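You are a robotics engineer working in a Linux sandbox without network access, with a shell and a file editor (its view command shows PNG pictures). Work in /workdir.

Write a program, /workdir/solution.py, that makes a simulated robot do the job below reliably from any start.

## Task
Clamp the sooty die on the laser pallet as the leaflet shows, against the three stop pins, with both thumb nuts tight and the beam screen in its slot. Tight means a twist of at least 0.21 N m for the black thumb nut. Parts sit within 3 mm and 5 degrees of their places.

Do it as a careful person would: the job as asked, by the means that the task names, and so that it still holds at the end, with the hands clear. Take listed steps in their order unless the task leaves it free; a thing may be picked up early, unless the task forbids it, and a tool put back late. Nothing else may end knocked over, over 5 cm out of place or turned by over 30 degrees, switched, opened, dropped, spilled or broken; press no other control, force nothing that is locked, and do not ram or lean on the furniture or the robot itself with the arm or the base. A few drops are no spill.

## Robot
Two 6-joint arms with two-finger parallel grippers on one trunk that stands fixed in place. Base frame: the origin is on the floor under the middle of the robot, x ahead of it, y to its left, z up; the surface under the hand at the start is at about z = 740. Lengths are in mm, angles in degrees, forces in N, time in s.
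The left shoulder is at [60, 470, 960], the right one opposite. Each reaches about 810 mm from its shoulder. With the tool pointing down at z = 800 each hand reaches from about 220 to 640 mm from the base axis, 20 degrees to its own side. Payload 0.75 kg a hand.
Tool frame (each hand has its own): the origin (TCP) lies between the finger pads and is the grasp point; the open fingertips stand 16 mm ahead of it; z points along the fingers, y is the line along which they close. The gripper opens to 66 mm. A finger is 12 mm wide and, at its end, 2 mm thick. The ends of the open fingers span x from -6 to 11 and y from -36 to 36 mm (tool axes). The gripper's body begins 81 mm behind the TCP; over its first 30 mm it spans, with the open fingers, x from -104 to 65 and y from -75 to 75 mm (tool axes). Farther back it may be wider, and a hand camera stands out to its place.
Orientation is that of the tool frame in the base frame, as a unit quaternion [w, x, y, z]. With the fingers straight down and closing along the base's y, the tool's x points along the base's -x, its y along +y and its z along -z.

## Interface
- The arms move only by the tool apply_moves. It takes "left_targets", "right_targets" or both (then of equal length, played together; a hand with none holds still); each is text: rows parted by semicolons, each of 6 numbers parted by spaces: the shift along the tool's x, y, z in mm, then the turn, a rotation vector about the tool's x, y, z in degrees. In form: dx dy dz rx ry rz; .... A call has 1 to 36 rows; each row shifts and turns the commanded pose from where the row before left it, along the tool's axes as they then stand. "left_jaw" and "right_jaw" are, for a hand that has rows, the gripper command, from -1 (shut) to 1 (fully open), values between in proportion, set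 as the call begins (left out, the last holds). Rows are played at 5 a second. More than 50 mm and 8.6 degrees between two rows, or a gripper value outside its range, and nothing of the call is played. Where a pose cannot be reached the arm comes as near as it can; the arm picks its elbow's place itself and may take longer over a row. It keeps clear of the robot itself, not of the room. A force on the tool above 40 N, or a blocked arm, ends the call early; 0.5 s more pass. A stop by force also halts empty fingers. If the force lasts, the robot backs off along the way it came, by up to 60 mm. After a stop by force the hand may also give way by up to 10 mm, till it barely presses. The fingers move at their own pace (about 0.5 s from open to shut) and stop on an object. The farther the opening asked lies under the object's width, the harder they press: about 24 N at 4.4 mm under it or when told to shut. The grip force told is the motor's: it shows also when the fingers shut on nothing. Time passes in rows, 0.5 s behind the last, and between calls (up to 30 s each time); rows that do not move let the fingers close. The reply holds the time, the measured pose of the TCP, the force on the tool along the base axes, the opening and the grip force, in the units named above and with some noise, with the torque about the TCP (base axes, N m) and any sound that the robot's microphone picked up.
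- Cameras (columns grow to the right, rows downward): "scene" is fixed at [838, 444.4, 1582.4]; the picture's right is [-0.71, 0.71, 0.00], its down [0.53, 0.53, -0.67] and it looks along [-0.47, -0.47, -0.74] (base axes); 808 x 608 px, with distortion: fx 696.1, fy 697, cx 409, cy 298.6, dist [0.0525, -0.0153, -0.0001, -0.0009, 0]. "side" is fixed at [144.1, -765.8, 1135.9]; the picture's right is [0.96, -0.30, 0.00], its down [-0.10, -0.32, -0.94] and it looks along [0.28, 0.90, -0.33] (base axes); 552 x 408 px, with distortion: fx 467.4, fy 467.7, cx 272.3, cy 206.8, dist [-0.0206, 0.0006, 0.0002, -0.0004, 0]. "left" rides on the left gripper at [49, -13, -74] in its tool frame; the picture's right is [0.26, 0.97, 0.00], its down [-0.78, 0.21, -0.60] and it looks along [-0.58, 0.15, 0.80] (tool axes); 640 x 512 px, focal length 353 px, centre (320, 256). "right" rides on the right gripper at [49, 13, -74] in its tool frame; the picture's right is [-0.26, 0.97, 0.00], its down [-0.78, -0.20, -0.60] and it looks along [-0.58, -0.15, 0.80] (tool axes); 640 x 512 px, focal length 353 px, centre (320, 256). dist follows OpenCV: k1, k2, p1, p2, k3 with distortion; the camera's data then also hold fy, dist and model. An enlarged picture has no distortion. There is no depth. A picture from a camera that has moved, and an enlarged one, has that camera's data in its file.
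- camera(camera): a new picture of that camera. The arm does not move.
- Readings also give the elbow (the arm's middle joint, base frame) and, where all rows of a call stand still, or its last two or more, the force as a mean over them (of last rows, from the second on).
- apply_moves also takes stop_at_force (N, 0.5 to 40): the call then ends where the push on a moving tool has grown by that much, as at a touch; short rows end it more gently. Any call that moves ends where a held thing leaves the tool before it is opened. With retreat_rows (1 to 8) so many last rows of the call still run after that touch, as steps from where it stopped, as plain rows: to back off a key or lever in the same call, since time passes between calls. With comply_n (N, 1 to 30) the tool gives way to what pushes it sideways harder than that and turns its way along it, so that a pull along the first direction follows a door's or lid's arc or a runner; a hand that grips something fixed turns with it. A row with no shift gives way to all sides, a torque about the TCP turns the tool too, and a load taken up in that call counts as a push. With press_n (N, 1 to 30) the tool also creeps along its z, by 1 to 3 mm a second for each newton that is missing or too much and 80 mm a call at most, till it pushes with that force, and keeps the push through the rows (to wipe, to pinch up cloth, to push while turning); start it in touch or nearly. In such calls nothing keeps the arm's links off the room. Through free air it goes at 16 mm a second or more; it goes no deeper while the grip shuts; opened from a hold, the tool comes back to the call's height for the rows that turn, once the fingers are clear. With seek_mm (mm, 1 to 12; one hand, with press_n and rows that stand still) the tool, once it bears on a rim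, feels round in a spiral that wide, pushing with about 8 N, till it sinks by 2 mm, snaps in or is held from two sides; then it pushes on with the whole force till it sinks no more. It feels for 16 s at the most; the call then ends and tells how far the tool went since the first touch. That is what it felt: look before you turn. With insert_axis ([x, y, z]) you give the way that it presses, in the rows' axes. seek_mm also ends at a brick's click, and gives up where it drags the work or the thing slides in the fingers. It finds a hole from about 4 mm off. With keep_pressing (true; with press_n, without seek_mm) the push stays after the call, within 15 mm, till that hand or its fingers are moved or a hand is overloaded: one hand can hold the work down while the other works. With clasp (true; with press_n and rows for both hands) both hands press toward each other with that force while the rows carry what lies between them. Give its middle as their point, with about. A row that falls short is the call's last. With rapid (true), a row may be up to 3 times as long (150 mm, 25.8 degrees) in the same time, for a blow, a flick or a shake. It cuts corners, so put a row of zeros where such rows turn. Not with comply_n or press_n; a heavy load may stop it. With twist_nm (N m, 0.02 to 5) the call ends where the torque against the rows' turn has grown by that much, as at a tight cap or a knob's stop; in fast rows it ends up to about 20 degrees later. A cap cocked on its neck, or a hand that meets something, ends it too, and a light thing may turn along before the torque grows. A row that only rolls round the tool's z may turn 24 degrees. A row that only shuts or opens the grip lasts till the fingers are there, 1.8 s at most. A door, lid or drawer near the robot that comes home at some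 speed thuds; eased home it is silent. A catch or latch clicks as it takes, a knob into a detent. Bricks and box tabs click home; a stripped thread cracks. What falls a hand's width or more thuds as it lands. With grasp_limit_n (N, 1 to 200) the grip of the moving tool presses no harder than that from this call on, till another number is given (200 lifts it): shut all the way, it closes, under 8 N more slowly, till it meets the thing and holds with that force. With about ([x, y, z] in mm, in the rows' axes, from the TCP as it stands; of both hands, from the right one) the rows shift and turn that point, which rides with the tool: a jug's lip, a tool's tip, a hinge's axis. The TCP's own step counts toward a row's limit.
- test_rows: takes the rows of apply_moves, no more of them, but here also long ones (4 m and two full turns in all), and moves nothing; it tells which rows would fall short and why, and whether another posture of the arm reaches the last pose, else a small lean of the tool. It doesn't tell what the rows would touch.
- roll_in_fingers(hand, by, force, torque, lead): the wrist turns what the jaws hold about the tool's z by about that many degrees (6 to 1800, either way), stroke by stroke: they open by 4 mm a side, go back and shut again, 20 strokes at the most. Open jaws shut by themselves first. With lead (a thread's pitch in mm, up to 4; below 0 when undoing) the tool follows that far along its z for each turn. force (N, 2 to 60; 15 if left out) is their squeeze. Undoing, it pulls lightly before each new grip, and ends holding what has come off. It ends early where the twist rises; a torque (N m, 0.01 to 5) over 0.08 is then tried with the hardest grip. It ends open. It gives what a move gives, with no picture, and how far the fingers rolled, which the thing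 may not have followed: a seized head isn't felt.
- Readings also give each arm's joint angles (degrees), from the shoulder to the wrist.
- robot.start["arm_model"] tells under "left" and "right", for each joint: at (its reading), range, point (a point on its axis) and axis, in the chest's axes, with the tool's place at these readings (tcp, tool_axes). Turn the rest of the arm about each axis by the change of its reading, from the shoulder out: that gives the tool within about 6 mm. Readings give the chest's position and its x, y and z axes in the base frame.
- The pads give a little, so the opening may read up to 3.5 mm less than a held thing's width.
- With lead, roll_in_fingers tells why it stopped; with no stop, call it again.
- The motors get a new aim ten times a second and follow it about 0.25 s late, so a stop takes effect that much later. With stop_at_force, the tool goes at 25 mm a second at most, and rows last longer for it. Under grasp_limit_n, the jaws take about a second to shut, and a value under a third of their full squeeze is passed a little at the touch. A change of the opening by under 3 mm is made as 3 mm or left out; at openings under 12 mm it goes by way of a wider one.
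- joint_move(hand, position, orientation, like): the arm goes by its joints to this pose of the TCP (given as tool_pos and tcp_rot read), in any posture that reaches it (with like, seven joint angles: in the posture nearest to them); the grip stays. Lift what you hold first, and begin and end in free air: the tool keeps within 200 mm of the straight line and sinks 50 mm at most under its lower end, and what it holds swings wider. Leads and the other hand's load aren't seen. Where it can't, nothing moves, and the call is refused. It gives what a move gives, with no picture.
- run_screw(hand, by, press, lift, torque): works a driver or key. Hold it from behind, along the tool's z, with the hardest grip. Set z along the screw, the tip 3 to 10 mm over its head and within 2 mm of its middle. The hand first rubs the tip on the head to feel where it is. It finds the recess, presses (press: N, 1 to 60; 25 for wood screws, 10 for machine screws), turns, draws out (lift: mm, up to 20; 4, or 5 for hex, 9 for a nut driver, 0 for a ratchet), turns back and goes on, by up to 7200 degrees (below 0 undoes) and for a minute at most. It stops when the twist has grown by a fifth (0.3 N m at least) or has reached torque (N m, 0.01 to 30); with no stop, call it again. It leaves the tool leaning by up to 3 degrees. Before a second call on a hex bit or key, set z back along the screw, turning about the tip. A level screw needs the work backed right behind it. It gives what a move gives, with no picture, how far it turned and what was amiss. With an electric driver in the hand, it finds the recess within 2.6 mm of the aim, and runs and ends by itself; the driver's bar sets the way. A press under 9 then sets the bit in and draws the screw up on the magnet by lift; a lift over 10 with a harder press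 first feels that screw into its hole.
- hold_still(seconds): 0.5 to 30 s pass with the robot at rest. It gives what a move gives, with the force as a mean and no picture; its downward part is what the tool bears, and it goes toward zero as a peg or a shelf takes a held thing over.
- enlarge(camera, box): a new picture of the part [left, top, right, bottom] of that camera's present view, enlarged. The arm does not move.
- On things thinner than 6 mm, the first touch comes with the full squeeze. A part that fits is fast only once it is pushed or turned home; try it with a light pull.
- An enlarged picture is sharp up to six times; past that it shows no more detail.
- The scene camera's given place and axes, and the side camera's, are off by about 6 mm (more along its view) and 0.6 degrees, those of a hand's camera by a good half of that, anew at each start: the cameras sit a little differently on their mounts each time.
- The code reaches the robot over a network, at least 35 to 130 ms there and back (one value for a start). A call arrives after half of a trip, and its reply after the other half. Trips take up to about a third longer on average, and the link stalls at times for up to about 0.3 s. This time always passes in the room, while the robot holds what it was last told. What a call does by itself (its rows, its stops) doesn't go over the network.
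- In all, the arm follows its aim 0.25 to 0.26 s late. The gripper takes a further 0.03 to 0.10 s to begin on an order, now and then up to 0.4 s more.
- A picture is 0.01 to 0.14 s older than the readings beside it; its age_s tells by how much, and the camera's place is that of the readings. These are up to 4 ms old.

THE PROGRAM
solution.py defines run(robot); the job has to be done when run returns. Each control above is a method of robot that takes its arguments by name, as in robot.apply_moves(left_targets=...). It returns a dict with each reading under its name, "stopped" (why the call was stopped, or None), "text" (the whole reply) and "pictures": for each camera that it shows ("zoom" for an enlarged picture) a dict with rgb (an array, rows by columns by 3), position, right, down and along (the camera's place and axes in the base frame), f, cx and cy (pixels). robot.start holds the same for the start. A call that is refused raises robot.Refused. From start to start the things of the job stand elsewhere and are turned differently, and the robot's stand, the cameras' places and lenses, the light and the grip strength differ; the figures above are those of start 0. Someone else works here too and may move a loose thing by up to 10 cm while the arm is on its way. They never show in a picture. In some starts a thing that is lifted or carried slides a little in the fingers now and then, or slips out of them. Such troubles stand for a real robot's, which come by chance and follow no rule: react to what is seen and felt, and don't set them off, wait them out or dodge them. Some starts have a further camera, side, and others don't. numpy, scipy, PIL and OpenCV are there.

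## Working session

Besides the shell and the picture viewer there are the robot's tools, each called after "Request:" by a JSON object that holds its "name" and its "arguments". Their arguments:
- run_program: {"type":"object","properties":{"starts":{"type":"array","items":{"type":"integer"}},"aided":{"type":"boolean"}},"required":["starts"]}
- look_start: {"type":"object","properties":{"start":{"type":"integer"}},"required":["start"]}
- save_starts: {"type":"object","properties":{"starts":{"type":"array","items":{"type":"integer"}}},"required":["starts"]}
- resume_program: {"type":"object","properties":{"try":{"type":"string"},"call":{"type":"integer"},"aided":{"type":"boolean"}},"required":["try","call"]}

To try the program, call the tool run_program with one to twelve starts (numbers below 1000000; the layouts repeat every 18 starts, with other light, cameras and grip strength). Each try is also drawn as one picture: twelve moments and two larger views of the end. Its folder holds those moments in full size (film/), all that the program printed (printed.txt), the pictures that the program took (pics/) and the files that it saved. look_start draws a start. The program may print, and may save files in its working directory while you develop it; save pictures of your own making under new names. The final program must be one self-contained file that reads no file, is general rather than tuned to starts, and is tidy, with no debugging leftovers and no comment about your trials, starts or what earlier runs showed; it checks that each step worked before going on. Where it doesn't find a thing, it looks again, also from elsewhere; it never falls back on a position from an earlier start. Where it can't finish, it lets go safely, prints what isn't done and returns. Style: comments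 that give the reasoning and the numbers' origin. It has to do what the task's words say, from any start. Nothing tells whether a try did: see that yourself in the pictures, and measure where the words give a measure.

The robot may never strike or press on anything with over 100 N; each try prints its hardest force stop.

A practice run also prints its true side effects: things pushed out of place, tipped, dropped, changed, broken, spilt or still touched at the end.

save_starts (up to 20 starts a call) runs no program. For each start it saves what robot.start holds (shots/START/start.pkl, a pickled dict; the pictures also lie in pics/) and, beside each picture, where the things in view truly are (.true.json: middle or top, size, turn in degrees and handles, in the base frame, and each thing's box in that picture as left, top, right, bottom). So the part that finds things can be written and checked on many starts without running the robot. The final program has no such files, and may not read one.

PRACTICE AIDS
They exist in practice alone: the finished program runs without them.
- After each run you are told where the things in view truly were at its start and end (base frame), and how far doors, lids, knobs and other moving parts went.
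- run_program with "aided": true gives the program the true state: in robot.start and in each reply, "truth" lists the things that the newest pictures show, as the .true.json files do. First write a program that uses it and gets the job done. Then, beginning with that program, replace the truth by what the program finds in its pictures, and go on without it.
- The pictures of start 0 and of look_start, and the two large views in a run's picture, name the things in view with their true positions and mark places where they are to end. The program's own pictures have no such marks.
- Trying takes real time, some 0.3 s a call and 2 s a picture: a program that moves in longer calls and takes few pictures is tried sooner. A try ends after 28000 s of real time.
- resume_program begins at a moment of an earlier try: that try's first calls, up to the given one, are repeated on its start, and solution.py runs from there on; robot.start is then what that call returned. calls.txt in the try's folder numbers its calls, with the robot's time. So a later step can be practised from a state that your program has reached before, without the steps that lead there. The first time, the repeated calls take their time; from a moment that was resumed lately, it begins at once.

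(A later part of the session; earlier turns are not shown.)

```bash
cd /workdir && cat src/40_arm.py src/45_hand.py
```

```text
# ---------------------------------------------------------------------------
# Moving an arm whose joints are soft and stick, and looking with its camera.
# ---------------------------------------------------------------------------

CAMERA_MOUNTS = {"left": pose(rot_vec((-31.06, -24.0, 72.35)), (49, -13, -74)),
                 "right": pose(rot_vec((-25.72, -33.28, 100.83)), (49, 13, -74))}
PICTURE = np.array([640, 512])
FULL_OPENING = 66.0


class Trouble(Exception):
    """A step went wrong in a way that a fresh look and another try may mend."""


class Hopeless(Exception):
    """The job cannot go on."""


class Arm(Chain):
    # A joint slides once its aim leads it by this much (degrees), and gravity pulls the
    # shoulder and the elbow down by SAG for each forearm's length of lever. Both are
    # first guesses from free moves; the leads are learnt anew as the arm works.
    FRICTION = np.array([0.12, 1.0, 0.4, 0.12, 0.25, 0.2])
    SAG = np.array([0, 0.8, 0.4, 0, 0, 0])
    STIFFNESS = np.array([4500.0, 3000.0])      # N mm a degree, of shoulder and elbow

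    def __init__(self, robot, side):
        super().__init__(1 if side == "right" else -1)
        self.robot, self.side = robot, side
        self.mount = CAMERA_MOUNTS[side]
        self.band, self.bias = self.FRICTION.copy(), np.zeros(6)
        self.load = 0.0                 # N that the hand carries
        self.aim_known = False
        self._read(robot.start)
        self.aim = self.q.copy()        # the joints of the commanded pose
        self.goal = self.q.copy()       # the joints at which the arm was last meant to be

    def _read(self, reply):
        self.reply = reply
        w, x, y, z = reply[self.side + "_tcp_rot"]
        self.q = self.inverse(pose(Rotation.from_quat((x, y, z, w)).as_matrix(), reply[self.side + "_tool_pos"]))
        self.opening = reply[self.side + "_gripper_width"]
        self.force = np.array(reply.get(self.side + "_mean force", reply[self.side + "_wrist_force"]))

    @property
    def tool(self):
        return self.true_pose(self.q)

    def aim_for(self, q, way):
        """The aim that takes the joints to q when they move the given ways (-1 to 1; 0 holds them)."""
        aim = q + self.bias + way * self.band - self.SAG * self.bending(q)
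        elbow, _, T = self.links(q)
        aim[1:3] -= self.load * norm(T[:2, 3] - np.array([self.shoulder, elbow])[:, :2]) / self.STIFFNESS
        aim[2] = max(aim[2], CRANK + 6)
        return aim

    def play(self, aims, opening=None, **options):
        """Command these joint aims, a row each (more where a row would be too long)."""
        rows = []
        for aim in aims:
            step = step_between(self.forward(self.aim), self.forward(aim))
            count = int(max(norm(step[:3]) / 44, norm(step[3:]) / 8, np.abs(aim - self.aim).max() / 12)) + 1
            poses = [self.forward(q) for q in np.linspace(self.aim, aim, count + 1)]
            rows += [step_between(a, b) for a, b in zip(poses, poses[1:])]
            self.aim = aim
        if opening is not None:
            options[self.side + "_jaw"] = float(np.clip(2 * opening / FULL_OPENING - 1, -1, 1))
        for first in range(0, len(rows), 36):
            text = ";".join(" ".join(f"{v:.4f}" for v in row) for row in rows[first:first + 36])
            self._read(self.robot.apply_moves(**{self.side + "_targets": text}, **options))
            if self.reply["stopped"]:
                # After a stop the robot commands the pose that it measures.
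                self.aim, self.goal, self.aim_known = self.q.copy(), self.q.copy(), False
                raise Trouble(f"the {self.side} arm was stopped: {self.reply['stopped']}")

    def reset_aim(self):
        """Rows only add to the commanded pose; a joint move, in free air, sets it outright."""
        T = self.forward(self.aim)
        x, y, z, w = Rotation.from_matrix(T[:3, :3]).as_quat().tolist()
        try:
            self._read(self.robot.joint_move(hand=self.side, position=T[:3, 3].tolist(), orientation=[w, x, y, z],
                                             like=list(self.reply[self.side + "_joint angles"])))
            self.aim_known = True
        except self.robot.Refused:
            pass

    def follow(self, path, rest=True, learn=True, **options):
        """Take the joints along path, a row for each point, each joint led the way it has to go."""
        aims, before, way = [], self.q, np.zeros(6)
        for q in path:
            # A change under 0.04 degrees is lost in the readings' rounding.
            way = np.clip((q - before) / 0.12, -1, 1) * (np.abs(q - before) > 0.04)
            aims.append(self.aim_for(q, way))
            before = q
        start, self.goal = self.q, path[-1]
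        if rest:
            # Left leading, shoulder and elbow would creep on by up to 0.4 mm a second.
            aims += [aims[-1]] * 2 + [self.aim_for(self.goal, way * (1, 0, 0, 1, 1, 1))]
        self.play(aims, **options)
        if learn:
            # With the wrist nearly straight, its two rolls can't be told apart.
            telling = (np.abs(way) > 0.7) & ((abs(self.q[4]) > 20) | (np.arange(6) < 3))
            miss = np.clip(self.goal - self.q, -0.6, 0.6) * telling
            self.bias = np.clip(self.bias + 0.3 * miss, -2 * self.FRICTION, 2 * self.FRICTION)
            self.band = np.clip(self.band + 0.15 * miss * way, 0.6 * self.FRICTION, 1.4 * self.FRICTION)

    def line(self, here, there, pace):
        """The joints along a straight line between two world poses, pace mm apart at most."""
        step, path = step_between(here, there), []
        for share in np.linspace(0, 1, int(max(norm(step[:3]) / pace, norm(step[3:]) / 7)) + 2)[1:]:
            T = stepped(here, step * share)
            path.append(self.joints_for(T))
        return path

    def glide(self, T, pace=30.0, **options):
        self.follow(self.line(self.true_pose(self.goal), T, pace), **options)

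    def settle(self, T, point, across, height=1.5, turn=0.8, tries=8):
        """Bring the tool to T, till that point of its frame is within so many mm of its place."""
        for _ in range(tries):
            miss = apply(self.tool, point) - apply(T, point)
            angle = norm(step_between(T, self.tool)[3:])
            note("settle", self.side, miss, angle, self.joints_for(T) - self.q)
            if norm(miss[:2]) < across and abs(miss[2]) < height and angle < turn:
                return True
            self.follow([self.joints_for(T)])
        return False

    def grip(self, opening):
        self.play([self.aim] * 2, opening)

    def look(self, at=None, size=None):
        """A picture from the hand's camera; enlarged on a ball of that size round a world point."""
        if at is None:
            picture = self.robot.camera(camera=self.side)["pictures"][self.side]
        else:
            p = apply(inv(self.tool @ self.mount), at)
            span = np.clip(353 * size / p[2], PICTURE[1] / 6, PICTURE[1]) * PICTURE / PICTURE[1]
            corner = np.clip(353 * p[:2] / p[2] + PICTURE / 2 - span / 2, 0, PICTURE - span)
            box = [int(v) for v in (*corner, *(corner + span))]
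            picture = self.robot.enlarge(camera=self.side, box=box)["pictures"]["zoom"]
        view = View(picture)
        # The picture's own pose is given more finely than the tool's reading, and is newer.
        view.q = self.q = self.inverse(view.stated @ inv(CAMERA_MOUNTS[self.side]))
        view.camera = self.tool @ self.mount
        view.fingers = [(shape, inv(self.mount) @ shift(y=side * self.opening / 2)) for side, shape in FINGERS.items()]
        return view

    def calibrate(self, view, target, others):
        """Correct the arm's model by where the picture shows the target. Tells if it could."""
        doubt = self.move_on(view.q)
        T = self.true_pose(view.q)
        view.camera = T @ self.mount
        fit = fit_edges([view], target, np.eye(4), (3, 3, 3, 1, 1, 1), others, T, (6, 3, 2))
        if doubt.max() > 2 or fit.share < 0.6:
            fit = locate([view], target, np.eye(4), np.clip(doubt, [2] * 3 + [0.5] * 3, [12] * 3 + [3] * 3), others, T)
        good = fit.share > 0.55 and fit.count > 60
        note("calibrate", self.side, fit.share, fit.count, step_between(T, inv(fit.pose) @ T), doubt)
        if good:
            self.learn(inv(fit.pose) @ T, fit.spread)
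            view.camera = self.true_pose(view.q) @ self.mount
        return good

    def find_fingers(self):
        """The camera sits up to 10 mm off its stated place; the fingertips in its picture show where."""
        self.grip(36)
        view = self.look(apply(self.tool, (0, 0, 8)), 70)
        view.camera, view.fingers = CAMERA_MOUNTS[self.side], []
        fit = locate([view], fingertip_outline(self.opening), np.eye(4), (4, 4, 5, 0.3, 0.3, 0.3), pivot=view.camera)
        note("fingers", self.side, fit.share, fit.count, fit.pose[:3, 3])
        if fit.share > 0.8:
            self.mount = inv(fit.pose) @ view.camera
        return fit.share > 0.8
# ---------------------------------------------------------------------------
# Getting about: what a pose costs an arm, ways over things, places to look from.
# ---------------------------------------------------------------------------

# Readings within which poses are planned: the joints' ranges less what the aims lead by. The
# elbow stays well bent and the wrist off straight, where small moves take large joint travel.
LOWEST = np.array([-100, -60, 34, -110, 12, -168])
HIGHEST = np.array([170, 67, 150, 110, 120, 168])
# Where the hand's camera sees a thing best: amid the half of its picture that the fingers leave free.
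SIGHT = unit((0, -0.38, 1))
OVER_LOOSE_PARTS = 60       # the screen in its rails reaches up to 50, a standing post to 33


def strain(q):
    """0 well inside the joints' ranges, up to 3 for each joint near an end, infinite outside."""
    spare = np.minimum(q - LOWEST, HIGHEST - q) / (10, 6, 14, 15, 12, 15)
    return np.where(spare < 0, np.inf, 3 * np.clip(1 - spare, 0, 1) ** 2).sum(-1)


class Hand(Arm):
    def __init__(self, robot, side, site):
        super().__init__(robot, side)
        self.site = site
        self.part, self.hold = None, None       # what it holds, and that part's pose in the tool's frame
        self.width = 0.0                        # of that part, between the pads
        self.parked = False
        self.parking = self.inverse(pose(pointing_down(0), (290, -430 * self.sign, 1010)))

    def body(self):
        """Fingers, gripper and forearm as (shape, world pose)."""
        elbow, wrist, _ = self.links(self.q + self._offsets(self.q, self.state))
        forearm = Shape().block((-45, -45, 0), (45, 45, FOREARM))
        return ([(shape, self.tool @ shift(y=side * self.opening / 2)) for side, shape in FINGERS.items()]
                + [(GRIPPER, self.tool), (forearm, self.stand() @ pose(shortest_turn(UP, wrist - elbow), elbow))])

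    def outward(self, point):
        return heading(point - apply(self.stand(), self.shoulder))

    def cloud(self, laden=True):
        """Points all over the hand and what it holds, in the tool's frame."""
        held = [apply(self.hold, self.part.kind.skin)] if self.part and laden else []
        return np.vstack([GRIPPER_SKIN, finger_points(self.opening)[::3], finger_points(FULL_OPENING)[::3], *held])

    def travel(self, T, opening=None):
        """Straight up, across by the joints 20 mm clear of everything, and straight down to T."""
        heights, cloud, start = self.site.heights(self, self.part), self.cloud(), self.true_pose(self.goal)
        for level in range(OVER_LOOSE_PARTS, 330, 25):
            ends = [shift(z=max(level - apply(E, cloud)[:, 2].min(), 0)) @ E for E in (start, T)]
            first, last = (self.joints_for(E) for E in ends)
            count = int(max(np.abs(last - first).max() / 6, norm(step_between(*ends)[:3]) / 40)) + 1
            # Short first and last steps keep the arm, which trails its aim, from cutting the corners.
            swing = [first + (last - first) * k / count for k in (0, 0.3, *range(1, count), count - 0.3, count)]
            if heights.gap(apply(np.array([self.true_pose(q) for q in swing]), cloud), 20).min() > 20:
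                break
        else:
            raise Trouble(f"the {self.side} hand finds no free way")
        self.parked = False
        self.follow(self.line(start, ends[0], 25)[:-1] + swing + self.line(ends[1], T, 20), opening=opening)

    def park(self):
        """Wait high up on its own side, out of the other hand's way."""
        if not self.parked:
            self.travel(self.true_pose(self.parking))
            if not self.aim_known:
                self.reset_aim()
            self.parked = True

    def look_from(self, point, distance=250, tilt=15, roll=0, facing=None):
        """Go where the camera sees the point, as near to the wished distance and angles as there is room.

        facing is the heading in which to look; left out, it is outward from the shoulder.
        """
        facing = self.outward(point) if facing is None else facing
        poses, costs = [], []
        for farther, lean, turn, swing in itertools.product(
                (0, 40, 80, 130), (-15, 0, 15, 30, 45), (-60, -30, 0, 30, 60), (-60, -30, 0, 30, 60)):
            R = pointing_down(facing + swing, lean, roll + turn)
            poses.append(pose(R, point - R @ apply(self.mount, SIGHT * (distance + farther))))
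            costs.append(farther / 30 + abs(lean - tilt) / 12 + abs(turn) / 25 + abs(swing) / 20)
        poses = np.array(poses)
        costs = costs + strain(self.joints_for(poses))
        points = apply(poses, self.cloud())
        too_low = points[..., 2].min(1) < OVER_LOOSE_PARTS + 20
        costs[too_low | (self.site.heights(self, self.part).gap(points, 20) < 30)] = np.inf
        if np.isinf(costs.min()):
            raise Trouble(f"the {self.side} hand finds no place to look from")
        self.travel(poses[costs.argmin()])

    def take_view(self, target=FIXTURE):
        """A picture, and by it a new correction of the arm's model."""
        view = self.look()
        view.calibrated = self.calibrate(view, target, self.site.covers(self))
        return view

    def find_pallet(self):
        """Search a picture for the pallet, wherever it may be, and tie the arm's model to it."""
        view = self.look()
        turns = [rot_z(a) for a in range(-20, 21, 4)]
        places = grid(np.arange(-150, 151, 6), np.arange(-210, 211, 6), (-20, 0, 20))
        found = best_poses(scan(view, PALLET, turns, places, 3, 120), turns, places, 15, 5)
        fit = max((locate([view], FIXTURE, T, (8, 8, 14, 3, 3, 3), tries=2) for _, T in found),
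                  key=lambda fit: fit.merit)
        note("pallet", self.side, fit.share, fit.count, step_between(np.eye(4), fit.pose))
        # The true pose has over 0.8 of its edge points on edges, false ones 0.6 at most.
        if fit.share < 0.7 or fit.count < 150:
            return False
        self.move_on(view.q)
        self.learn(inv(fit.pose) @ self.tool, np.diag([2.0] * 3 + [0.5] * 3) ** 2)
        return True

    def get_ready(self):
        """Learn where the camera, the pallet and the joints truly are. Gives the pictures taken."""
        fingers_seen = False
        for y, roll in ((0, 0), (100, 30), (-100, -30), (0, 60), (0, -60)):
            self.look_from(np.array([0.0, y, 0.0]), 330, 5, roll)
            fingers_seen = fingers_seen or self.find_fingers()
            self.grip(FULL_OPENING)
            if fingers_seen and self.find_pallet():
                break
        else:
            raise Hopeless(f"the {self.side} hand's camera does not find the pallet")
        # Rolls and leans that differ widely tell the joints' offsets apart.
        views = []
        for distance, tilt, roll in ((280, 10, 0), (240, 20, -70), (240, 5, 70), (230, 35, 0)):
            self.look_from(np.zeros(3), distance, tilt, roll)
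            views.append(self.take_view())
        return views
```

```bash
cd /workdir && cat src/50_find.py src/60_plan.py
```

```text
# ---------------------------------------------------------------------------
# Finding things: colours and edges in a wide picture suggest where a part may
# be, and an enlarged picture of that place decides.
# ---------------------------------------------------------------------------

def find_leaflet(views):
    """The leaflet's pose, from its outline in all these pictures, or None."""
    turns = [rot_z(a) for a in range(-24, 25, 3)]
    places = grid(np.arange(85, 230, 5), np.arange(-240, 241, 6), [TABLE_TOP])
    scores = sum(scan(view, LEAFLET, turns, places, 3, 50) for view in views)
    fit = max((fit_edges(views, LEAFLET, T, (6, 6, 1, 0.3, 1, 3), [(FIXTURE, np.eye(4))], reaches=(10, 6, 3, 2))
               for _, T in best_poses(scores, turns, places, 12, 5)), key=lambda fit: fit.count)
    return fit.pose if fit.share > 0.7 and fit.count > 250 else None


def coloured(view, kind):
    """The pixels that have this kind's colour."""
    values = wrap(view.hsv[..., 0]), view.hsv[..., 1], view.hsv[..., 2]
    return np.all([(low <= v) & (v <= high) for v, (low, high) in zip(values, kind.colour)], 0)


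def suggest(view, kind, around, radius):
    """The likeliest places of such a part within radius of a point: (score, poses), the best first."""
    mask = coloured(view, kind) & view.clear
    step, blur = (3, 2) if kind.half.max() < 30 else (4, 3)
    pixels = grid(np.arange(0, view.size[0], step), np.arange(0, view.size[1], step))[:, :2].astype(int)
    # A part's middle lies well inside its colour, and there are edges round about.
    inside = cv2.blur(mask.astype(np.float32), (9, 9)) > 0.6
    edged = cv2.blur(view.edges(blur).max(0), (int(3.5 * kind.half.max()),) * 2) > 30
    pixels = pixels[(inside & edged)[pixels[:, 1], pixels[:, 0]]]
    pixels = pixels[norm((view.on_level(pixels, 0) - around)[:, :2]) < radius]
    rated = []
    for rest in kind.rests if len(pixels) else ():
        height = kind.foot(rest)
        places = view.on_level(pixels, BOARD_TOP + height)
        places = view.on_level(pixels, (TABLE_TOP if rest is LEANING else ground(places)[:, None]) + height)
        turns = kind.headings(rest, step / kind.half.max() / DEG)
        for score, T in best_poses(scan(view, kind.shape, turns, places, blur), turns, places, 8, 6):
            body = view.cover([(kind.shape, T)]) & view.clear
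            rated.append((score * min(1.3 * mask[body].sum() / max(body.sum(), 1), 1), T))
    groups = []
    for score, T in sorted(rated, key=lambda item: -item[0]):
        group = next((g for g in groups if norm(g[1][0][:3, 3] - T[:3, 3]) < kind.half.max()), None)
        if group is None:
            groups.append((score, [T]))
        elif score > 0.65 * group[0]:
            group[1].append(T)
    return groups


def variants(view, kind, T):
    """Poses that a wide picture can't tell from T: turned over, or on the next level along the sight."""
    eye, found = view.camera[:3, 3], []
    for turn in (AS_FITTED, rot_z(180), rot_x(180), rot_y(180)):
        R = T[:3, :3] @ turn
        for level in (0, RIBS[0, 2], BOARD_TOP, TABLE_TOP):
            p = eye + (T[:3, 3] - eye) * (level + kind.foot(R) - eye[2]) / (T[2, 3] - eye[2])
            feet = apply(pose(R, p), kind.corners)
            new = all(max(kind.difference(pose(R, p), other)) > 1 for other in found)
            if new and level in ground(np.vstack([p, feet[feet[:, 2] < level + 3]])):
                found.append(pose(R, p))
    return found


def in_full_view(view, kind, T):
    """Whether next to none of the part is cut off by the picture's border or the fingers."""
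    return view.sees(apply(T, kind.skin)).mean() > 0.9


def confirm(view, zoom, kind, poses, others):
    """The pose, of these and their variants, that fits the enlarged picture best."""
    fits = []
    for T in (variant for T in poses[:4] for variant in variants(view, kind, T)):
        doubt, upright = ((4, 4, 0.6, 1, 1, 8) if is_level(T[:3, :3]) else (4, 4, 4, 6, 6, 8)), pose(None, T[:3, 3])
        near = fit_edges([view], kind.shape, T, doubt, others, upright, (4, 2)).pose
        fits.append(fit_edges([zoom], kind.shape, near, doubt, others, upright, (10, 5, 2), T))
    best = max(fits, key=lambda fit: fit.merit, default=Fit(poses[0]))
    if 0.25 < best.share < 0.7:
        # Half a match: the part may lean on something, or be turned otherwise than it seemed.
        starts = [fit.pose for fit in sorted(fits, key=lambda fit: -fit.share)[:2]] + poses[:3]
        freer = max((locate([zoom], kind.shape, T, (3, 3, 4, 10, 10, 10), others, pose(None, T[:3, 3]), 2)
                     for T in starts), key=lambda fit: fit.merit)
        if freer.share > best.share + 0.2:
            return freer
    return best
# ---------------------------------------------------------------------------
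# Planning: which hand takes which part how, and whether it has to be set down
# on the way, to be turned over or to reach the other hand.
# ---------------------------------------------------------------------------

PAD = 4.0           # the pads' middle, along the tool's x
PLAY = 8.0          # the least that the fingers open beyond a part's width
STEEPEST = 62       # degrees of lean; beyond that the gripper's body is lower than its fingertips
DETOUR = 5.0        # the cost of setting a part down and taking it again


class Grasp:
    """The tool's pose in a part's frame, the width between the pads, and what speaks against it."""

    def __init__(self, tool, width, cost=0.0):
        self.tool, self.width, self.cost = tool, width, cost


def grasps(kind, width, places, depths, tilts, across=AS_FITTED, cost=0.0, pad=PAD):
    """Grasps that close along the y of across, with each place so deep along the tool's z."""
    found = []
    for place, depth, tilt in itertools.product(places, depths, tilts):
        tool = pose(across @ pointing_down(0, tilt), place) @ shift(-pad, 0, -depth)
        if GRIPPER.distance(apply(inv(tool), kind.skin)).min() > 8:
            # A deep hold near the part's middle is the surest.
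            found.append(Grasp(tool, width, cost + (depth - depths[0]) / 6 + abs(place[0]) / kind.half[0]))
    return found


SLIGHT, ALL_ROUND = (-10, 0, 10, 20, 30, 40), range(-140, 141, 10)
OVER_THE_EDGE = (-130, -90, -50, -45, -40, 40, 45, 50, 90, 130)
GRASPS = {
    PIN: grasps(PIN, 16, [(0, 0, 8)], (10, 15), ALL_ROUND),
    POST: grasps(POST, 18, [(0, 0, 6)], (10, 14), ALL_ROUND),
    # A nut on its head has its rim at the ground: only the pads' lowest corners get at that.
    NUT: (grasps(NUT, 29.5, [(0, 0, 2)], (12, 15), ALL_ROUND)
          + grasps(NUT, 29.5, [(0, 0, 1)], [15], (-140, -135, -130), cost=1, pad=6.5)),
    BAR: (grasps(BAR, 12, grid((-16, -8, 0, 8, 16), [0], [5]), (11, 14), SLIGHT)
          + grasps(BAR, 12, [(0, 0, 0)], [14], OVER_THE_EDGE, cost=1)
          + grasps(BAR, 44, [(0, 0, 0)], [18], OVER_THE_EDGE + (0,), rot_z(90), 1)
          + grasps(BAR, 21, [(0, 0, 0)], [14], SLIGHT, ON_SIDE, 1)),
    DIE: (grasps(DIE, 48, [(0, 0, 0)], (11, 13), SLIGHT)
          + grasps(DIE, 48, [(0, 0, 0)], [12], OVER_THE_EDGE, cost=2)
          + grasps(DIE, 18, [(0, 0, 0)], [12], OVER_THE_EDGE + (0,), ON_SIDE, 2)),
    STRAP: [grasp for way in (AS_FITTED, rot_z(180)) for grasp in
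            grasps(STRAP, 24, grid((-10, 0, 10, 20), [0]), (12, 15), SLIGHT, way)
            + grasps(STRAP, 24, [(0, 0, 0)], [15], OVER_THE_EDGE, way, 2)
            + grasps(STRAP, 12, [(0, 0, 0)], [12], OVER_THE_EDGE + (0,), way @ ON_SIDE, 2)],
    SCREEN: grasps(SCREEN, 6, grid(range(-45, 46, 15), [0], [22]), [8], range(-10, 61, 10)),
}


def room_costs(heights, tools, width):
    """What it costs that fingers and gripper come close to something at each of these tool poses."""
    fingers = np.vstack([finger_points(width + PLAY), finger_points(width)[FINGER_TIPS]])
    gaps = heights.gaps(apply(tools.astype(np.float32), fingers.astype(np.float32)), (0, 1, 3, 5))
    body = heights.gaps(apply(tools.astype(np.float32), GRIPPER_SKIN.astype(np.float32)), (5, 9, 20))
    # A settled tool is within a millimetre or so of its place, a moving one within three.
    costs = np.clip(3 - gaps[0], 0, 3) / 2 + (gaps[1:] < 0.5).T @ (8, 2, 0.5) + (body[1:] < 8).T @ (8, 2)
    return np.where((gaps[0] < 0.5) | (body[0] < 4), np.inf, costs)


def reach_costs(hand, heights, kind, T, choices):
    """For each grasp: its least cost on a part at T, and which of the poses alike to T gives that."""
    alike = T @ kind.turns
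    tools = alike[None] @ np.array([grasp.tool for grasp in choices])[:, None]
    lean = np.arccos(np.clip(-tools[..., 2, 2], -1, 1)) / DEG
    # Fingers that close along a slope would push the part into the ground.
    sloping = np.abs(tools[..., 2, 1]) > np.abs(tools[..., 2, 1]).min(1, keepdims=True) + 0.1
    costs = np.where((lean > STEEPEST) | sloping, np.inf, (lean / 30) ** 2)
    for rise, weight in ((0, 1.0), (60, 0.5)):
        open_ = np.isfinite(costs)
        if open_.any():
            costs[open_] += weight * strain(hand.joints_for(shift(z=rise) @ tools[open_]))
    widths = np.array([grasp.width for grasp in choices])[:, None]
    for width in np.unique(widths):
        open_ = np.isfinite(costs) & (widths == width)
        if open_.any():
            costs[open_] += room_costs(heights, tools[open_], width)
    return costs.min(1), alike[costs.argmin(1)]


def blindness(hand, choices):
    """A camera that looks along a part's axis sees neither how it leans nor its foot."""
    eyes = np.array([apply(grasp.tool, hand.mount[:3, 3]) for grasp in choices])
    return 6.0 * (norm(eyes[:, :2]) < np.tan(18 * DEG) * np.abs(eyes[:, 2]))


def resting_places(heights, kind):
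    """Ways to set such a part down on free spots of the board, the spots 70 mm apart or more."""
    places = np.vstack([grid((-100, -112, -124), range(-180, 301, 10)), grid((-40, -15, 10), range(-290, 291, 10))])
    found = []
    for R in (R for rest in kind.rests if rest is not LEANING for R in kind.headings(rest, 30)):
        T = kind.levelled(pose(R, (0, 0, BOARD_TOP + kind.foot(R))))
        skin = apply(T, kind.skin)
        near, wide = (heights.level(places[:, None] + skin, margin).max(1) > BOARD_TOP + 1 for margin in (9, 20))
        overhung = heights.level(places[:, None] + skin * 0.6).min(1) < BOARD_TOP - 1
        spots = []
        # The roomy spots first, and of those the ones that both hands reach.
        for k in np.argsort(500 * wide + norm(places - (-150, 0, 0))):
            if not (near[k] or overhung[k]) and all(norm(places[k] - spot) > 70 for spot in spots):
                spots.append(places[k])
        found += [shift(*spot) @ T for spot in spots]
    return found


def tippiness(kind, T):
    """Its height at T against its least width."""
    return kind.foot(T[:3, :3]) / kind.half[np.abs(T[2, :3]) < 0.5].min()


def meeting_place(site):
    """Where one hand passes the screen to the other: upright between the shoulders, over all else."""
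    return site.base() @ pose(rot_z(90), (390, 0, 900))


class Move:
    """A hand takes a part at start and brings it to end, which is a pose alike to the seat's."""

    def __init__(self, cost, hand, part, grasp, start, end, seat):
        self.cost, self.hand, self.part, self.grasp = cost, hand, part, grasp
        self.start, self.end, self.seat = start, end, seat


def plan(site, part, seat, detours, whim):
    """The first move on the part's cheapest way to the seat, or with no seat to any free spot.

    whim shakes the costs, so that a try that went wrong is not simply repeated.
    """
    kind, holder = part.kind, part.holder
    choices = GRASPS[kind] + ([Grasp(inv(holder.hold), holder.width)] if holder else [])
    own = np.array([grasp.cost for grasp in choices])
    meeting = meeting_place(site)
    offered = holder and kind is SCREEN and norm(part.place[:3, 3] - meeting[:3, 3]) < 30
    maps = [site.heights(hand, part, alone=not offered or hand is holder) for hand in site.hands]
    stops = [seat.pose if seat else part.place]
    if detours and kind is SCREEN:
        # The screen is too thin to stand by itself: it changes hands in the air, or goes back in its rails.
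        stops.append(meeting if seat else SCREEN_RAILS)
    elif detours:
        stops += [T for T in resting_places(maps[0], kind) if seat or norm(T[:3, 3] - stops[0][:3, 3]) > 70]
    takes, leaves = [], []
    for hand, heights in zip(site.hands, maps):
        cost, poses = reach_costs(hand, heights, kind, kind.levelled(part.place), choices)
        if holder:
            cost[:-1] += 0 if offered and hand is not holder else np.inf
            cost[-1] = 0 if hand is holder else np.inf
        takes.append((cost + own + whim * site.chance.random(len(own)), poses))
        leaves.append([reach_costs(hand, heights, kind, T, choices) for T in stops])
        leaves[-1][0][0][:] += blindness(hand, choices) if seat else np.inf
        if stops[-1] is meeting:
            # There each hand keeps to its own side of the screen's middle.
            cost, poses = leaves[-1][-1]
            points = apply(inv(meeting) @ poses @ np.array([grasp.tool for grasp in choices]), hand.cloud(False))
            cost[((hand.sign * points[..., 0]).max(1) > -20) | bool(offered)] = np.inf

    # Indexed by hand, stop and grasp. Each round allows one more stop on the way.
    costs = np.array([[cost for cost, _ in at] for at in leaves])
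    tolls = np.array([0] + [DETOUR + (kind is not SCREEN) * tippiness(kind, T) for T in stops[1:]])
    onward = np.where(tolls > 0, np.inf, 0) if seat else tolls
    for _ in range(3 if seat else 0):
        finish = (costs + onward[:, None]).min(1, keepdims=True)
        onward[1:] = ((costs + own + finish).min((0, 2)) + tolls)[1:]
    total = np.array([cost for cost, _ in takes])[:, None] + costs + onward[:, None]
    h, s, g = np.unravel_index(total.argmin(), total.shape)
    if np.isinf(total[h, s, g]):
        return None
    goal = seat if s == 0 else None if stops[s] is meeting else Seat(kind, stops[s], 16 * (kind is SCREEN))
    return Move(total[h, s, g], site.hands[h], part, choices[g], takes[h][1][g], leaves[h][s][1][g], goal)


def in_the_way(part, seat):
    """Whether a loose part lies in this seat or over it."""
    column = Heights([(seat.kind.shape, seat.pose)])
    return not part.holder and column.level(apply(part.pose, part.kind.skin), 3).max() > TABLE_TOP


def next_move(site, seat, whim):
    """The next move towards filling this seat, with whichever part comes cheapest, or None."""
    loose = [part for part in site.parts if not part.seat]
    first = ([part for part in loose if part.holder]
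             or [part for part in loose if norm(part.pose[:2, 3]) < 180 and in_the_way(part, seat)])
    if first and first[0].kind is not seat.kind:
        return plan(site, first[0], None, True, whim)
    parts = first[:1] or [part for part in loose if part.kind is seat.kind]
    for detours in (False, True):
        moves = [plan(site, part, seat, detours, whim) for part in parts]
        best = min(filter(None, moves), key=lambda move: move.cost, default=None)
        if best and (detours or best.cost < 2 * DETOUR):
            return best
    # No grasp has room: move the nearest neighbour away.
    spots = np.array([seat.pose[:3, 3]] + [part.place[:3, 3] for part in parts])
    apart = lambda part: norm(spots - part.place[:3, 3]).min()
    near = sorted((part for part in loose if part not in parts and apart(part) < 110), key=apart)
    held = [part for part in parts if part.holder]
    return next(filter(None, (plan(site, part, None, True, whim) for part in held or near)), None)
```

```bash
cd /workdir && cat src/70_work.py src/80_job.py
```

```text
# ---------------------------------------------------------------------------
# Handling parts. Each step is measured in the hand's own pictures, against the
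# part or the pallet, so that the arm's model has to be right only over centimetres.
# ---------------------------------------------------------------------------

PINCH = np.array([PAD, 0, 12])      # amid the pads, in the tool's frame
# Where to aim, in turn, if a part catches on a rim: the holes take it from about 1 mm off.
NUDGES = [(0, 0), (0, 0), (0.7, 0), (-0.7, 0), (0, 0.7), (0, -0.7)]
TWIST = 0.30        # N m: the task's 0.21 and a margin for the reading; the pads slip at about 0.55


class Worker(Hand):
    def measure(self, part, doubt, pivot=None):
        """Fit a part to an enlarged picture of where it is thought to be. Gives fit and picture."""
        zoom = self.look(part.place[:3, 3], 2 * norm(part.kind.half) + 18)
        fit = locate([zoom], part.kind.shape, part.place, doubt, self.hiding(part), pivot)
        note("measure", part.kind.name, fit.share, fit.count, step_between(part.place, fit.pose), fit.pose[:3, 3])
        snap(part.kind.name, zoom, [(part.kind.shape, fit.pose)], self.hiding(part))
        return fit, zoom

    def hiding(self, part=None):
        return self.site.covers(self, part) + [(FIXTURE, np.eye(4))]

    def over(self, T):
        """A pose over T at which the hand can open wide, higher than a post that was moved there."""
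        heights, points = self.site.heights(self), apply(T, self.cloud())
        rise = max(45, 38 - points[:, 2].min())
        while heights.gap(points + rise * UP, 9) < 6 and rise < 150:
            rise += 5
        return shift(z=rise) @ T

    def roomy_opening(self, T, part, width):
        """The widest of some openings at which the fingers have room at T."""
        heights = self.site.heights(self, part)
        for opening in np.minimum(width + np.array([20, 14]), FULL_OPENING):
            wide, narrow = (heights.gap(apply(T, finger_points(o)), 3) for o in (opening, width + PLAY))
            if wide > min(narrow, 3) - 0.3:
                return opening
        return width + PLAY

    def holding(self, width):
        """The pads give, so the opening reads up to 3.5 mm less than the width between them."""
        return max(width - 5, 2.5) < self.opening < width + 2

    def find_again(self, part, expected, view=None):
        """The part's pose as this hand sees it, alike to the expected one. With a wide view, it
        may also turn out to lie the other way round."""
        kind = part.kind
        fit, zoom = self.measure(part, (3, 3, 2, 2, 2, 4) if view else (1.5, 1.5, 1.5, 1.5, 1.5, 2))
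        if view and not part.holder:
            other = confirm(view, zoom, kind, [part.pose], self.hiding(part))
            fit = other if other.merit > 1.15 * fit.merit and other.good else fit
        if not fit.good:
            if not part.holder:
                self.site.lose(part)
            raise Trouble(f"the {kind.name} is not where it was")
        T = kind.nearest_alike(kind.levelled(fit.pose), expected)
        if not part.holder:
            part.seen_at(fit.pose)
            if any(np.greater(kind.difference(expected, T), (4, 7))):
                raise Trouble(f"the {kind.name} lies otherwise than thought")
        return T

    def pick(self, part, grasp, expected):
        self.travel(self.over(expected @ grasp.tool), FULL_OPENING)
        seen = self.find_again(part, expected, self.take_view())
        T = seen @ grasp.tool
        opening = self.roomy_opening(T, part, grasp.width)
        self.glide(shift(z=32) @ T, 15, opening=opening)
        self.settle(shift(z=32) @ T, PINCH, 1.5, 3, 1.5, 3)
        self.glide(T, 7)
        # Someone may have moved it meanwhile; and from here it is seen against the fingers.
        seen = self.find_again(part, seen)
        self.settle(seen @ grasp.tool, PINCH, 1.0, 1.2, 1.5, 4)
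        self.grip(0)
        note("shut", self.opening, self.force)
        if not self.holding(grasp.width):
            self.grip(opening)
            raise Trouble(f"the fingers did not get the {part.kind.name}")
        if part.holder:
            part.holder.let_go()
        self.part, self.hold, self.width, part.holder = part, inv(self.tool) @ seen, grasp.width, self
        self.load = WEIGHTS.get(part.kind, 0.0)
        # Slowly out of a ring, the rails or a hole.
        self.glide(shift(z=24) @ self.tool, 6, rest=False, learn=False)

    def check_hold(self):
        """See how the part sits in the fingers: it can slide along the pads and swing between them."""
        part = self.part
        if part.kind is SCREEN:
            self.site.other(self).witness(part)
        # This camera sees the screen edge on, so it tells only what the other can't.
        doubts = ([(0.1, 1.5, 0.1, 2, 0.1, 2)] if part.kind is SCREEN
                  else [(2.5, 1.5, 2.5, 2, 4, 2), (6, 1.5, 8, 3, 20, 3)])
        for doubt in doubts:
            fit, _ = self.measure(part, doubt, self.tool @ shift(*PINCH))
            if fit.good:
                self.hold = inv(self.tool) @ fit.pose
                return
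        if part.kind is not SCREEN:
            raise Trouble(f"the {part.kind.name} is not seen in the fingers")

    def witness(self, part):
        """Look at the face of the screen, which the other hand holds or has set down."""
        if self.parked:
            self.look_from(part.place[:3, 3] * (1, 1, 0.5), 230, 35, facing=-20 * -self.sign)
        self.take_view(PALLET)
        for doubt in ((3, 1.5, 3, 2, 3, 2), (8, 2, 8, 2, 12, 2)):
            fit, _ = self.measure(part, doubt)
            if fit.good:
                if part.holder:
                    part.holder.hold = inv(part.holder.tool) @ fit.pose
                return fit
        raise Trouble("the beam screen is not seen from the other hand")

    def lower(self, seat, S):
        """Lower the part to S in steps so small that catching on a rim does no harm. Tells if it got there."""
        T, lead = S @ inv(self.hold), apply(self.hold @ inv(S) @ seat.pose, seat.lead)
        aside, z, bottom = seat.aside, seat.entry + 3.0, apply(seat.pose, seat.lead)[2]
        self.glide(shift(*aside, z) @ T, 8)
        self.settle(shift(*aside, z) @ T, lead, 0.5 if seat.entry else 1.5, 1.5, 0.6, 6)
        while z > -4:
            z -= 3.5 if 5 < z < seat.entry - 4 else 2
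            if any(aside) and z < 3:
                aside = (0, 0)
                self.settle(shift(z=2.5) @ T, lead, 0.35, 1.2, 0.5, 5)
            self.follow([self.joints_for(shift(*aside, z) @ T)], rest=False, learn=False)
            height = apply(self.tool, lead)[2] - bottom
            note("down", z, apply(self.tool, lead) - apply(T, lead), self.force)
            # In free air the arm trails by 3 mm at most; 5.5 mm press with about 3 N.
            if height - z > 5.5 or height < 0.3 and z < 0:
                break
        return height < 1.5

    def let_go(self):
        """Open, and go straight up."""
        part = self.part
        opening = self.roomy_opening(self.tool, part, self.width)
        part.pose, part.holder, self.part, self.load = part.place, None, None, 0.0
        self.follow([self.q], learn=False)
        self.grip(opening)
        T = self.tool
        self.glide(shift(z=24) @ T, 6, rest=False, learn=False)
        self.glide(self.over(T), 12)

    def set_down(self, seat, S):
        part, kind, site = self.part, self.part.kind, self.site
        target = PALLET if seat in SEATS else FIXTURE
        self.travel(shift(z=seat.entry + 18) @ S @ inv(self.hold))
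        for nudge in NUDGES:
            if not self.take_view(target).calibrated and seat in SEATS:
                raise Trouble(f"the {self.side} camera does not make out the pallet")
            self.check_hold()
            if norm(step_between(S, kind.nearest_alike(part.place, S))[3:]) > 4:
                # It has swung in the fingers: the hand has to stand otherwise, if there is room for that.
                grasp = Grasp(inv(self.hold), self.width)
                cost, poses = reach_costs(self, site.heights(self, part), kind, seat.pose, [grasp])
                if np.isinf(cost[0]):
                    raise Trouble(f"the {kind.name} has slid in the fingers")
                S = poses[0]
                self.travel(shift(z=seat.entry + 18) @ S @ inv(self.hold))
                continue
            S = kind.nearest_alike(S, part.place)
            if self.lower(seat, shift(*nudge) @ S):
                break
            self.glide(shift(z=seat.entry + 18) @ S @ inv(self.hold), 8)
        else:
            raise Trouble(f"{seat} does not go in")
        self.let_go()
        part.pose = S
        self.grip(FULL_OPENING)
        if kind is SCREEN:
            fit = site.other(self).witness(part)
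        else:
            self.take_view(target)
            fit, _ = self.measure(part, (1.5, 1.5, 2.5, 2.5, 2.5, 3))
        if not fit.good:
            site.lose(part)
            raise Trouble(f"the {kind.name} is not where it was set down")
        site.record(part, fit.pose)
        note("PLACED", kind.name, part.seat, step_between(seat.pose, kind.nearest_alike(fit.pose, seat.pose)))
        # The pallet is not fastened, and creeps by fractions of a millimetre when it is worked on.
        for hand in site.hands:
            hand.spread[6:8, 6:8] += 0.3 ** 2 * np.eye(2)

    def carry_out(self, move):
        note("MOVE", self.side, move.part.kind.name, move.cost, move.seat, move.start[:3, 3], self.joints_for(move.start @ move.grasp.tool), self.joints_for(move.end @ move.grasp.tool))
        other = self.site.other(self)
        if not other.part:
            other.park()
        if not self.part:
            self.pick(move.part, move.grasp, move.start)
        other.park()
        if move.seat:
            self.set_down(move.seat, move.end)
        else:
            self.travel(move.end @ inv(self.hold))
            self.take_view()
            self.check_hold()
            self.settle(move.end @ inv(self.hold), PINCH, 1.5, 2, 1.5, 3)
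            other.park()

    def recover(self):
        """After a trouble: note a part that is gone from the fingers, and get a known command."""
        if self.part and not self.holding(self.width):
            self.site.lose(self.part)
            self.part.holder, self.part, self.load = None, None, 0.0
        if not self.aim_known:
            self.parked = False
            self.park()

    def sweep(self, nut):
        """The longest turn that this hand can give a nut in one stroke, as tool poses round its middle."""
        heights, best = self.site.heights(self, nut), []
        home = shift(*nut.pose[:2, 3], NUT_HOME)
        for lean in (0, 10, 20, 30, 40):
            # Clockwise from above, in rows of 7.5 degrees; the tips reach just under the rim's middle.
            tools = np.array([pose(pointing_down(self.outward(home[:3, 3]) + a, lean), (0, 0, lean / 12 - 0.5))
                              @ shift(-PAD, 0, -16) for a in np.arange(120, -121, -7.5)])
            free = (strain(self.joints_for(home @ tools)) < 1.2) & (room_costs(heights, home @ tools, 36) < 2.5)
            for is_free, run in itertools.groupby(range(len(tools)), key=lambda k: free[k]):
                run = tools[list(run)]
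                if is_free and len(run) > len(best) + 1:
                    best = run
        return best

    def tighten(self, nut, sweep):
        """Run the nut down in strokes till two in a row end at the twist, the second almost at once."""
        self.site.other(self).park()
        self.travel(self.over(shift(*nut.pose[:3, 3]) @ sweep[len(sweep) // 2]), FULL_OPENING)
        self.take_view(PALLET)
        self.grip(44)
        stroke, was_stopped, idle = 7.5 * (len(sweep) - 1), False, 0
        at, rise = len(sweep) // 2, self.tool[2, 3] - (shift(*nut.pose[:3, 3]) @ sweep[0])[2, 3]
        # The thread takes 6.4 turns; a hand that slips on the rim needs more.
        for _ in range(int(11 * 360 / stroke) + 4):
            middle = shift(*nut.pose[:3, 3])
            self.follow([self.joints_for(shift(z=rise) @ middle @ T) for T in sweep[at::-1]])
            fit, _ = self.measure(nut, (1, 1, 2.5, 1.5, 1.5, 1))
            if fit.good:
                middle = shift(*fit.pose[:3, 3])
                nut.pose = shift(*nut.pose[:2, 3], fit.pose[2, 3])
            down = nut.pose[2, 3] < NUT_HOME + 1
            self.glide(middle @ sweep[0], 8)
            self.settle(middle @ sweep[0], PINCH, 1.2, 1.2, 1.5, 3)
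            self.grip(0)
            if not self.holding(29.5):
                self.grip(44)
                raise Trouble("the fingers did not get the thumb nut")
            start, sink = self.tool, np.linspace(0, stroke / 360 * THREAD_PITCH, len(sweep))
            try:
                self.follow([self.joints_for(shift(z=-z) @ middle @ T) for z, T in zip(sink[1:], sweep[1:])],
                            rest=False, learn=False, twist_nm=TWIST)
                at, rise, stopped = len(sweep) - 1, 0, False
            except Trouble:
                stopped = True
            turned = -wrap(heading(self.tool[:3, 1]) - heading(start[:3, 1]) + 120) + 120
            note("stroke", turned, nut.pose[2, 3], self.reply["stopped"], self.force, self.reply[self.side + "_torque"], self.opening, apply(self.tool, PINCH))
            twisted = stopped and "torque grew" in self.reply["stopped"]
            self.grip(44)
            nut.pose = shift(z=-turned / 360 * THREAD_PITCH * (not down)) @ nut.pose
            if stopped:
                at, rise = int(np.clip(round(turned / 7.5), 0, len(sweep) - 1)), 30
                self.glide(shift(z=rise) @ self.tool, 8, learn=False)
                self.reset_aim()
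            if down and twisted and was_stopped and turned < 30:
                return True
            was_stopped = twisted
        return False
# ---------------------------------------------------------------------------
# The job.
# ---------------------------------------------------------------------------

SMALL, LARGE = (PIN, BAR, POST, NUT), (STRAP, SCREEN, DIE)
# The kit board keeps the small parts to the pallet's left and the large ones to its right.
USUAL_SPOTS = [((-130, 50), (NUT,)), ((-90, 190), SMALL), ((-50, 330), SMALL), ((60, 330), SMALL),
               ((60, 200), SMALL), ((-160, -20), (NUT,)), ((-165, 140), (NUT,)),
               ((-100, -130), LARGE), ((-10, -250), LARGE), ((-100, -250), LARGE)]
EVERYWHERE = [(x, y) for y in range(420, -381, -115) for x in (-160, -40, 80)]


class Job:
    def __init__(self, robot):
        self.site = Site()
        self.hands = self.site.hands = [Worker(robot, side, self.site) for side in ("left", "right")]
        self.tight = []

    def get_ready(self):
        left, right = self.hands
        for hand in self.hands:
            # The hands start high over the table, so they can go straight apart.
            hand.follow(list(np.linspace(hand.q, hand.parking, 12)[1:]), learn=False)
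            hand.reset_aim()
            hand.parked = True
        views = left.get_ready()
        left.park()
        right.base = left.stand()
        views += right.get_ready()
        # Each hand's first and last view look out over the pallet.
        T = find_leaflet([view for k, view in enumerate(views) if k % 4 in (0, 3) and view.calibrated])
        note("leaflet", None if T is None else step_between(np.eye(4), T))
        if T is not None:
            self.site.leaflet = [(LEAFLET, T)]

    def look_for(self, spot, kinds, thorough=False, roll=0):
        """Look at a spot of the table with the nearer hand, and note the missing parts seen there."""
        site, point = self.site, np.r_[spot[:2], -15.0]
        if not any(map(site.lacks, kinds)):
            return
        free = [hand for hand in self.hands if not hand.part]
        hand = min(free, key=lambda hand: norm(point - apply(hand.stand(), hand.shoulder)))
        site.other(hand).park()
        hand.look_from(point, 270, 15, roll)
        view = hand.take_view()
        note("LOOK", hand.side, spot, [k.name for k in kinds if site.lacks(k)])
        snap("wide", view, site.loose())
        for kind in filter(site.lacks, kinds):
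            # The pallet's holes and reflections look like parts, which lie there only after a drop.
            known = site.loose() + site.leaflet + ([] if thorough else [(PALLET, np.eye(4))])
            guesses = suggest(view.without(known), kind, point, 170)[:5]
            seats = [(1, [seat.pose]) for seat in site.empty_seats() if thorough and seat.kind is kind]
            for score, poses in seats + guesses:
                middle = poses[0][:3, 3]
                taken = any(norm(middle - T[:3, 3]) < 14 for _, T in site.loose())
                if score < (0.3 if thorough else 0.42) or taken or not in_full_view(view, kind, poses[0]):
                    continue
                zoom = hand.look(middle, 2 * norm(kind.half) + 26)
                fit = (locate([zoom], kind.shape, poses[0], (2, 2, 4, 4, 4, 4), hand.hiding()) if score == 1
                       else confirm(view, zoom, kind, poses, hand.hiding()))
                note("candidate", kind.name, score, fit.share, fit.count, fit.pose[:3, 3], fit.pose[:3, 2])
                if fit.share > 0.3: snap("cand", zoom, [(kind.shape, fit.pose)], hand.hiding())
                if fit.good and fit.count > 100:
                    site.record(Part(kind), fit.pose)
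                if not site.lacks(kind):
                    break

    def find_missing(self, needed):
        """Search till all parts are found: where they were, where they belong, then everywhere."""
        site, kinds = self.site, SMALL + LARGE
        # A thing that someone moves goes up to 100 mm.
        ring = [np.zeros(3)] + [rot_z(a) @ (85, 0, 0) for a in range(0, 360, 60)]
        looks = [(clue + step, kinds, True) for step in ring for clue in site.clues]
        looks += USUAL_SPOTS + [(spot, kinds, True, 50) for spot, kinds in USUAL_SPOTS]
        looks += [(spot, kinds, True, roll) for roll in (0, -50) for spot in EVERYWHERE]
        for look in looks:
            try:
                self.look_for(*look)
            except Trouble as trouble:
                self.recover(trouble)
        site.clues = []
        if site.lacks(needed):
            raise Hopeless(f"a {needed.name} is nowhere to be found")

    def recover(self, trouble):
        print("Trouble:", trouble)
        note("TROUBLE", trouble)
        for hand in self.hands:
            try:
                hand.recover()
            except Trouble as more:
                print("Trouble:", more)

    def fill(self, seat):
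        troubles = 0
        for _ in range(16):
            try:
                self.find_missing(seat.kind)
                if seat not in self.site.empty_seats():
                    return
                move = next_move(self.site, seat, min(troubles, 3))
                if move is None:
                    raise Hopeless(f"no hand can bring {seat}")
                move.hand.carry_out(move)
            except Trouble as trouble:
                troubles += 1
                self.recover(trouble)
        raise Hopeless(f"{seat} keeps going wrong")

    def tighten(self, nut):
        for _ in range(3):
            try:
                hand, sweep = max(((hand, hand.sweep(nut)) for hand in self.hands), key=lambda pair: len(pair[1]))
                note("SWEEP", hand.side, len(sweep))
                if len(sweep) > 4 and hand.tighten(nut, sweep):
                    self.tight.append(nut)
                    return
            except Trouble as trouble:
                self.recover(trouble)

    def work(self):
        self.get_ready()
        for seat in SEATS:
            if seat.kind is SCREEN:
                for nut in [part for part in self.site.parts if part.kind is NUT]:
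                    self.tighten(nut)
            self.fill(seat)

    def leave(self):
        """Set down what a hand still holds, and take both hands away."""
        for hand in self.hands:
            for _ in range(3):
                try:
                    move = plan(self.site, hand.part, None, True, 1) if hand.part else None
                    if move:
                        move.hand.carry_out(move)
                    hand.park()
                    break
                except Trouble as trouble:
                    self.recover(trouble)

    def report(self):
        undone = [f"{seat} is not in place" for seat in self.site.empty_seats()]
        undone += ["a thumb nut is not tight"] * (2 - len(self.tight))
        print("Not done: " + "; ".join(undone) if undone else "Done: all parts seen in place, both nuts tight.")


def run(robot):
    job = Job(robot)
    try:
        job.work()
    except (Hopeless, Trouble) as reason:
        print("Giving up:", reason)
        note("GIVE UP", reason)
    job.leave()
    job.report()
```

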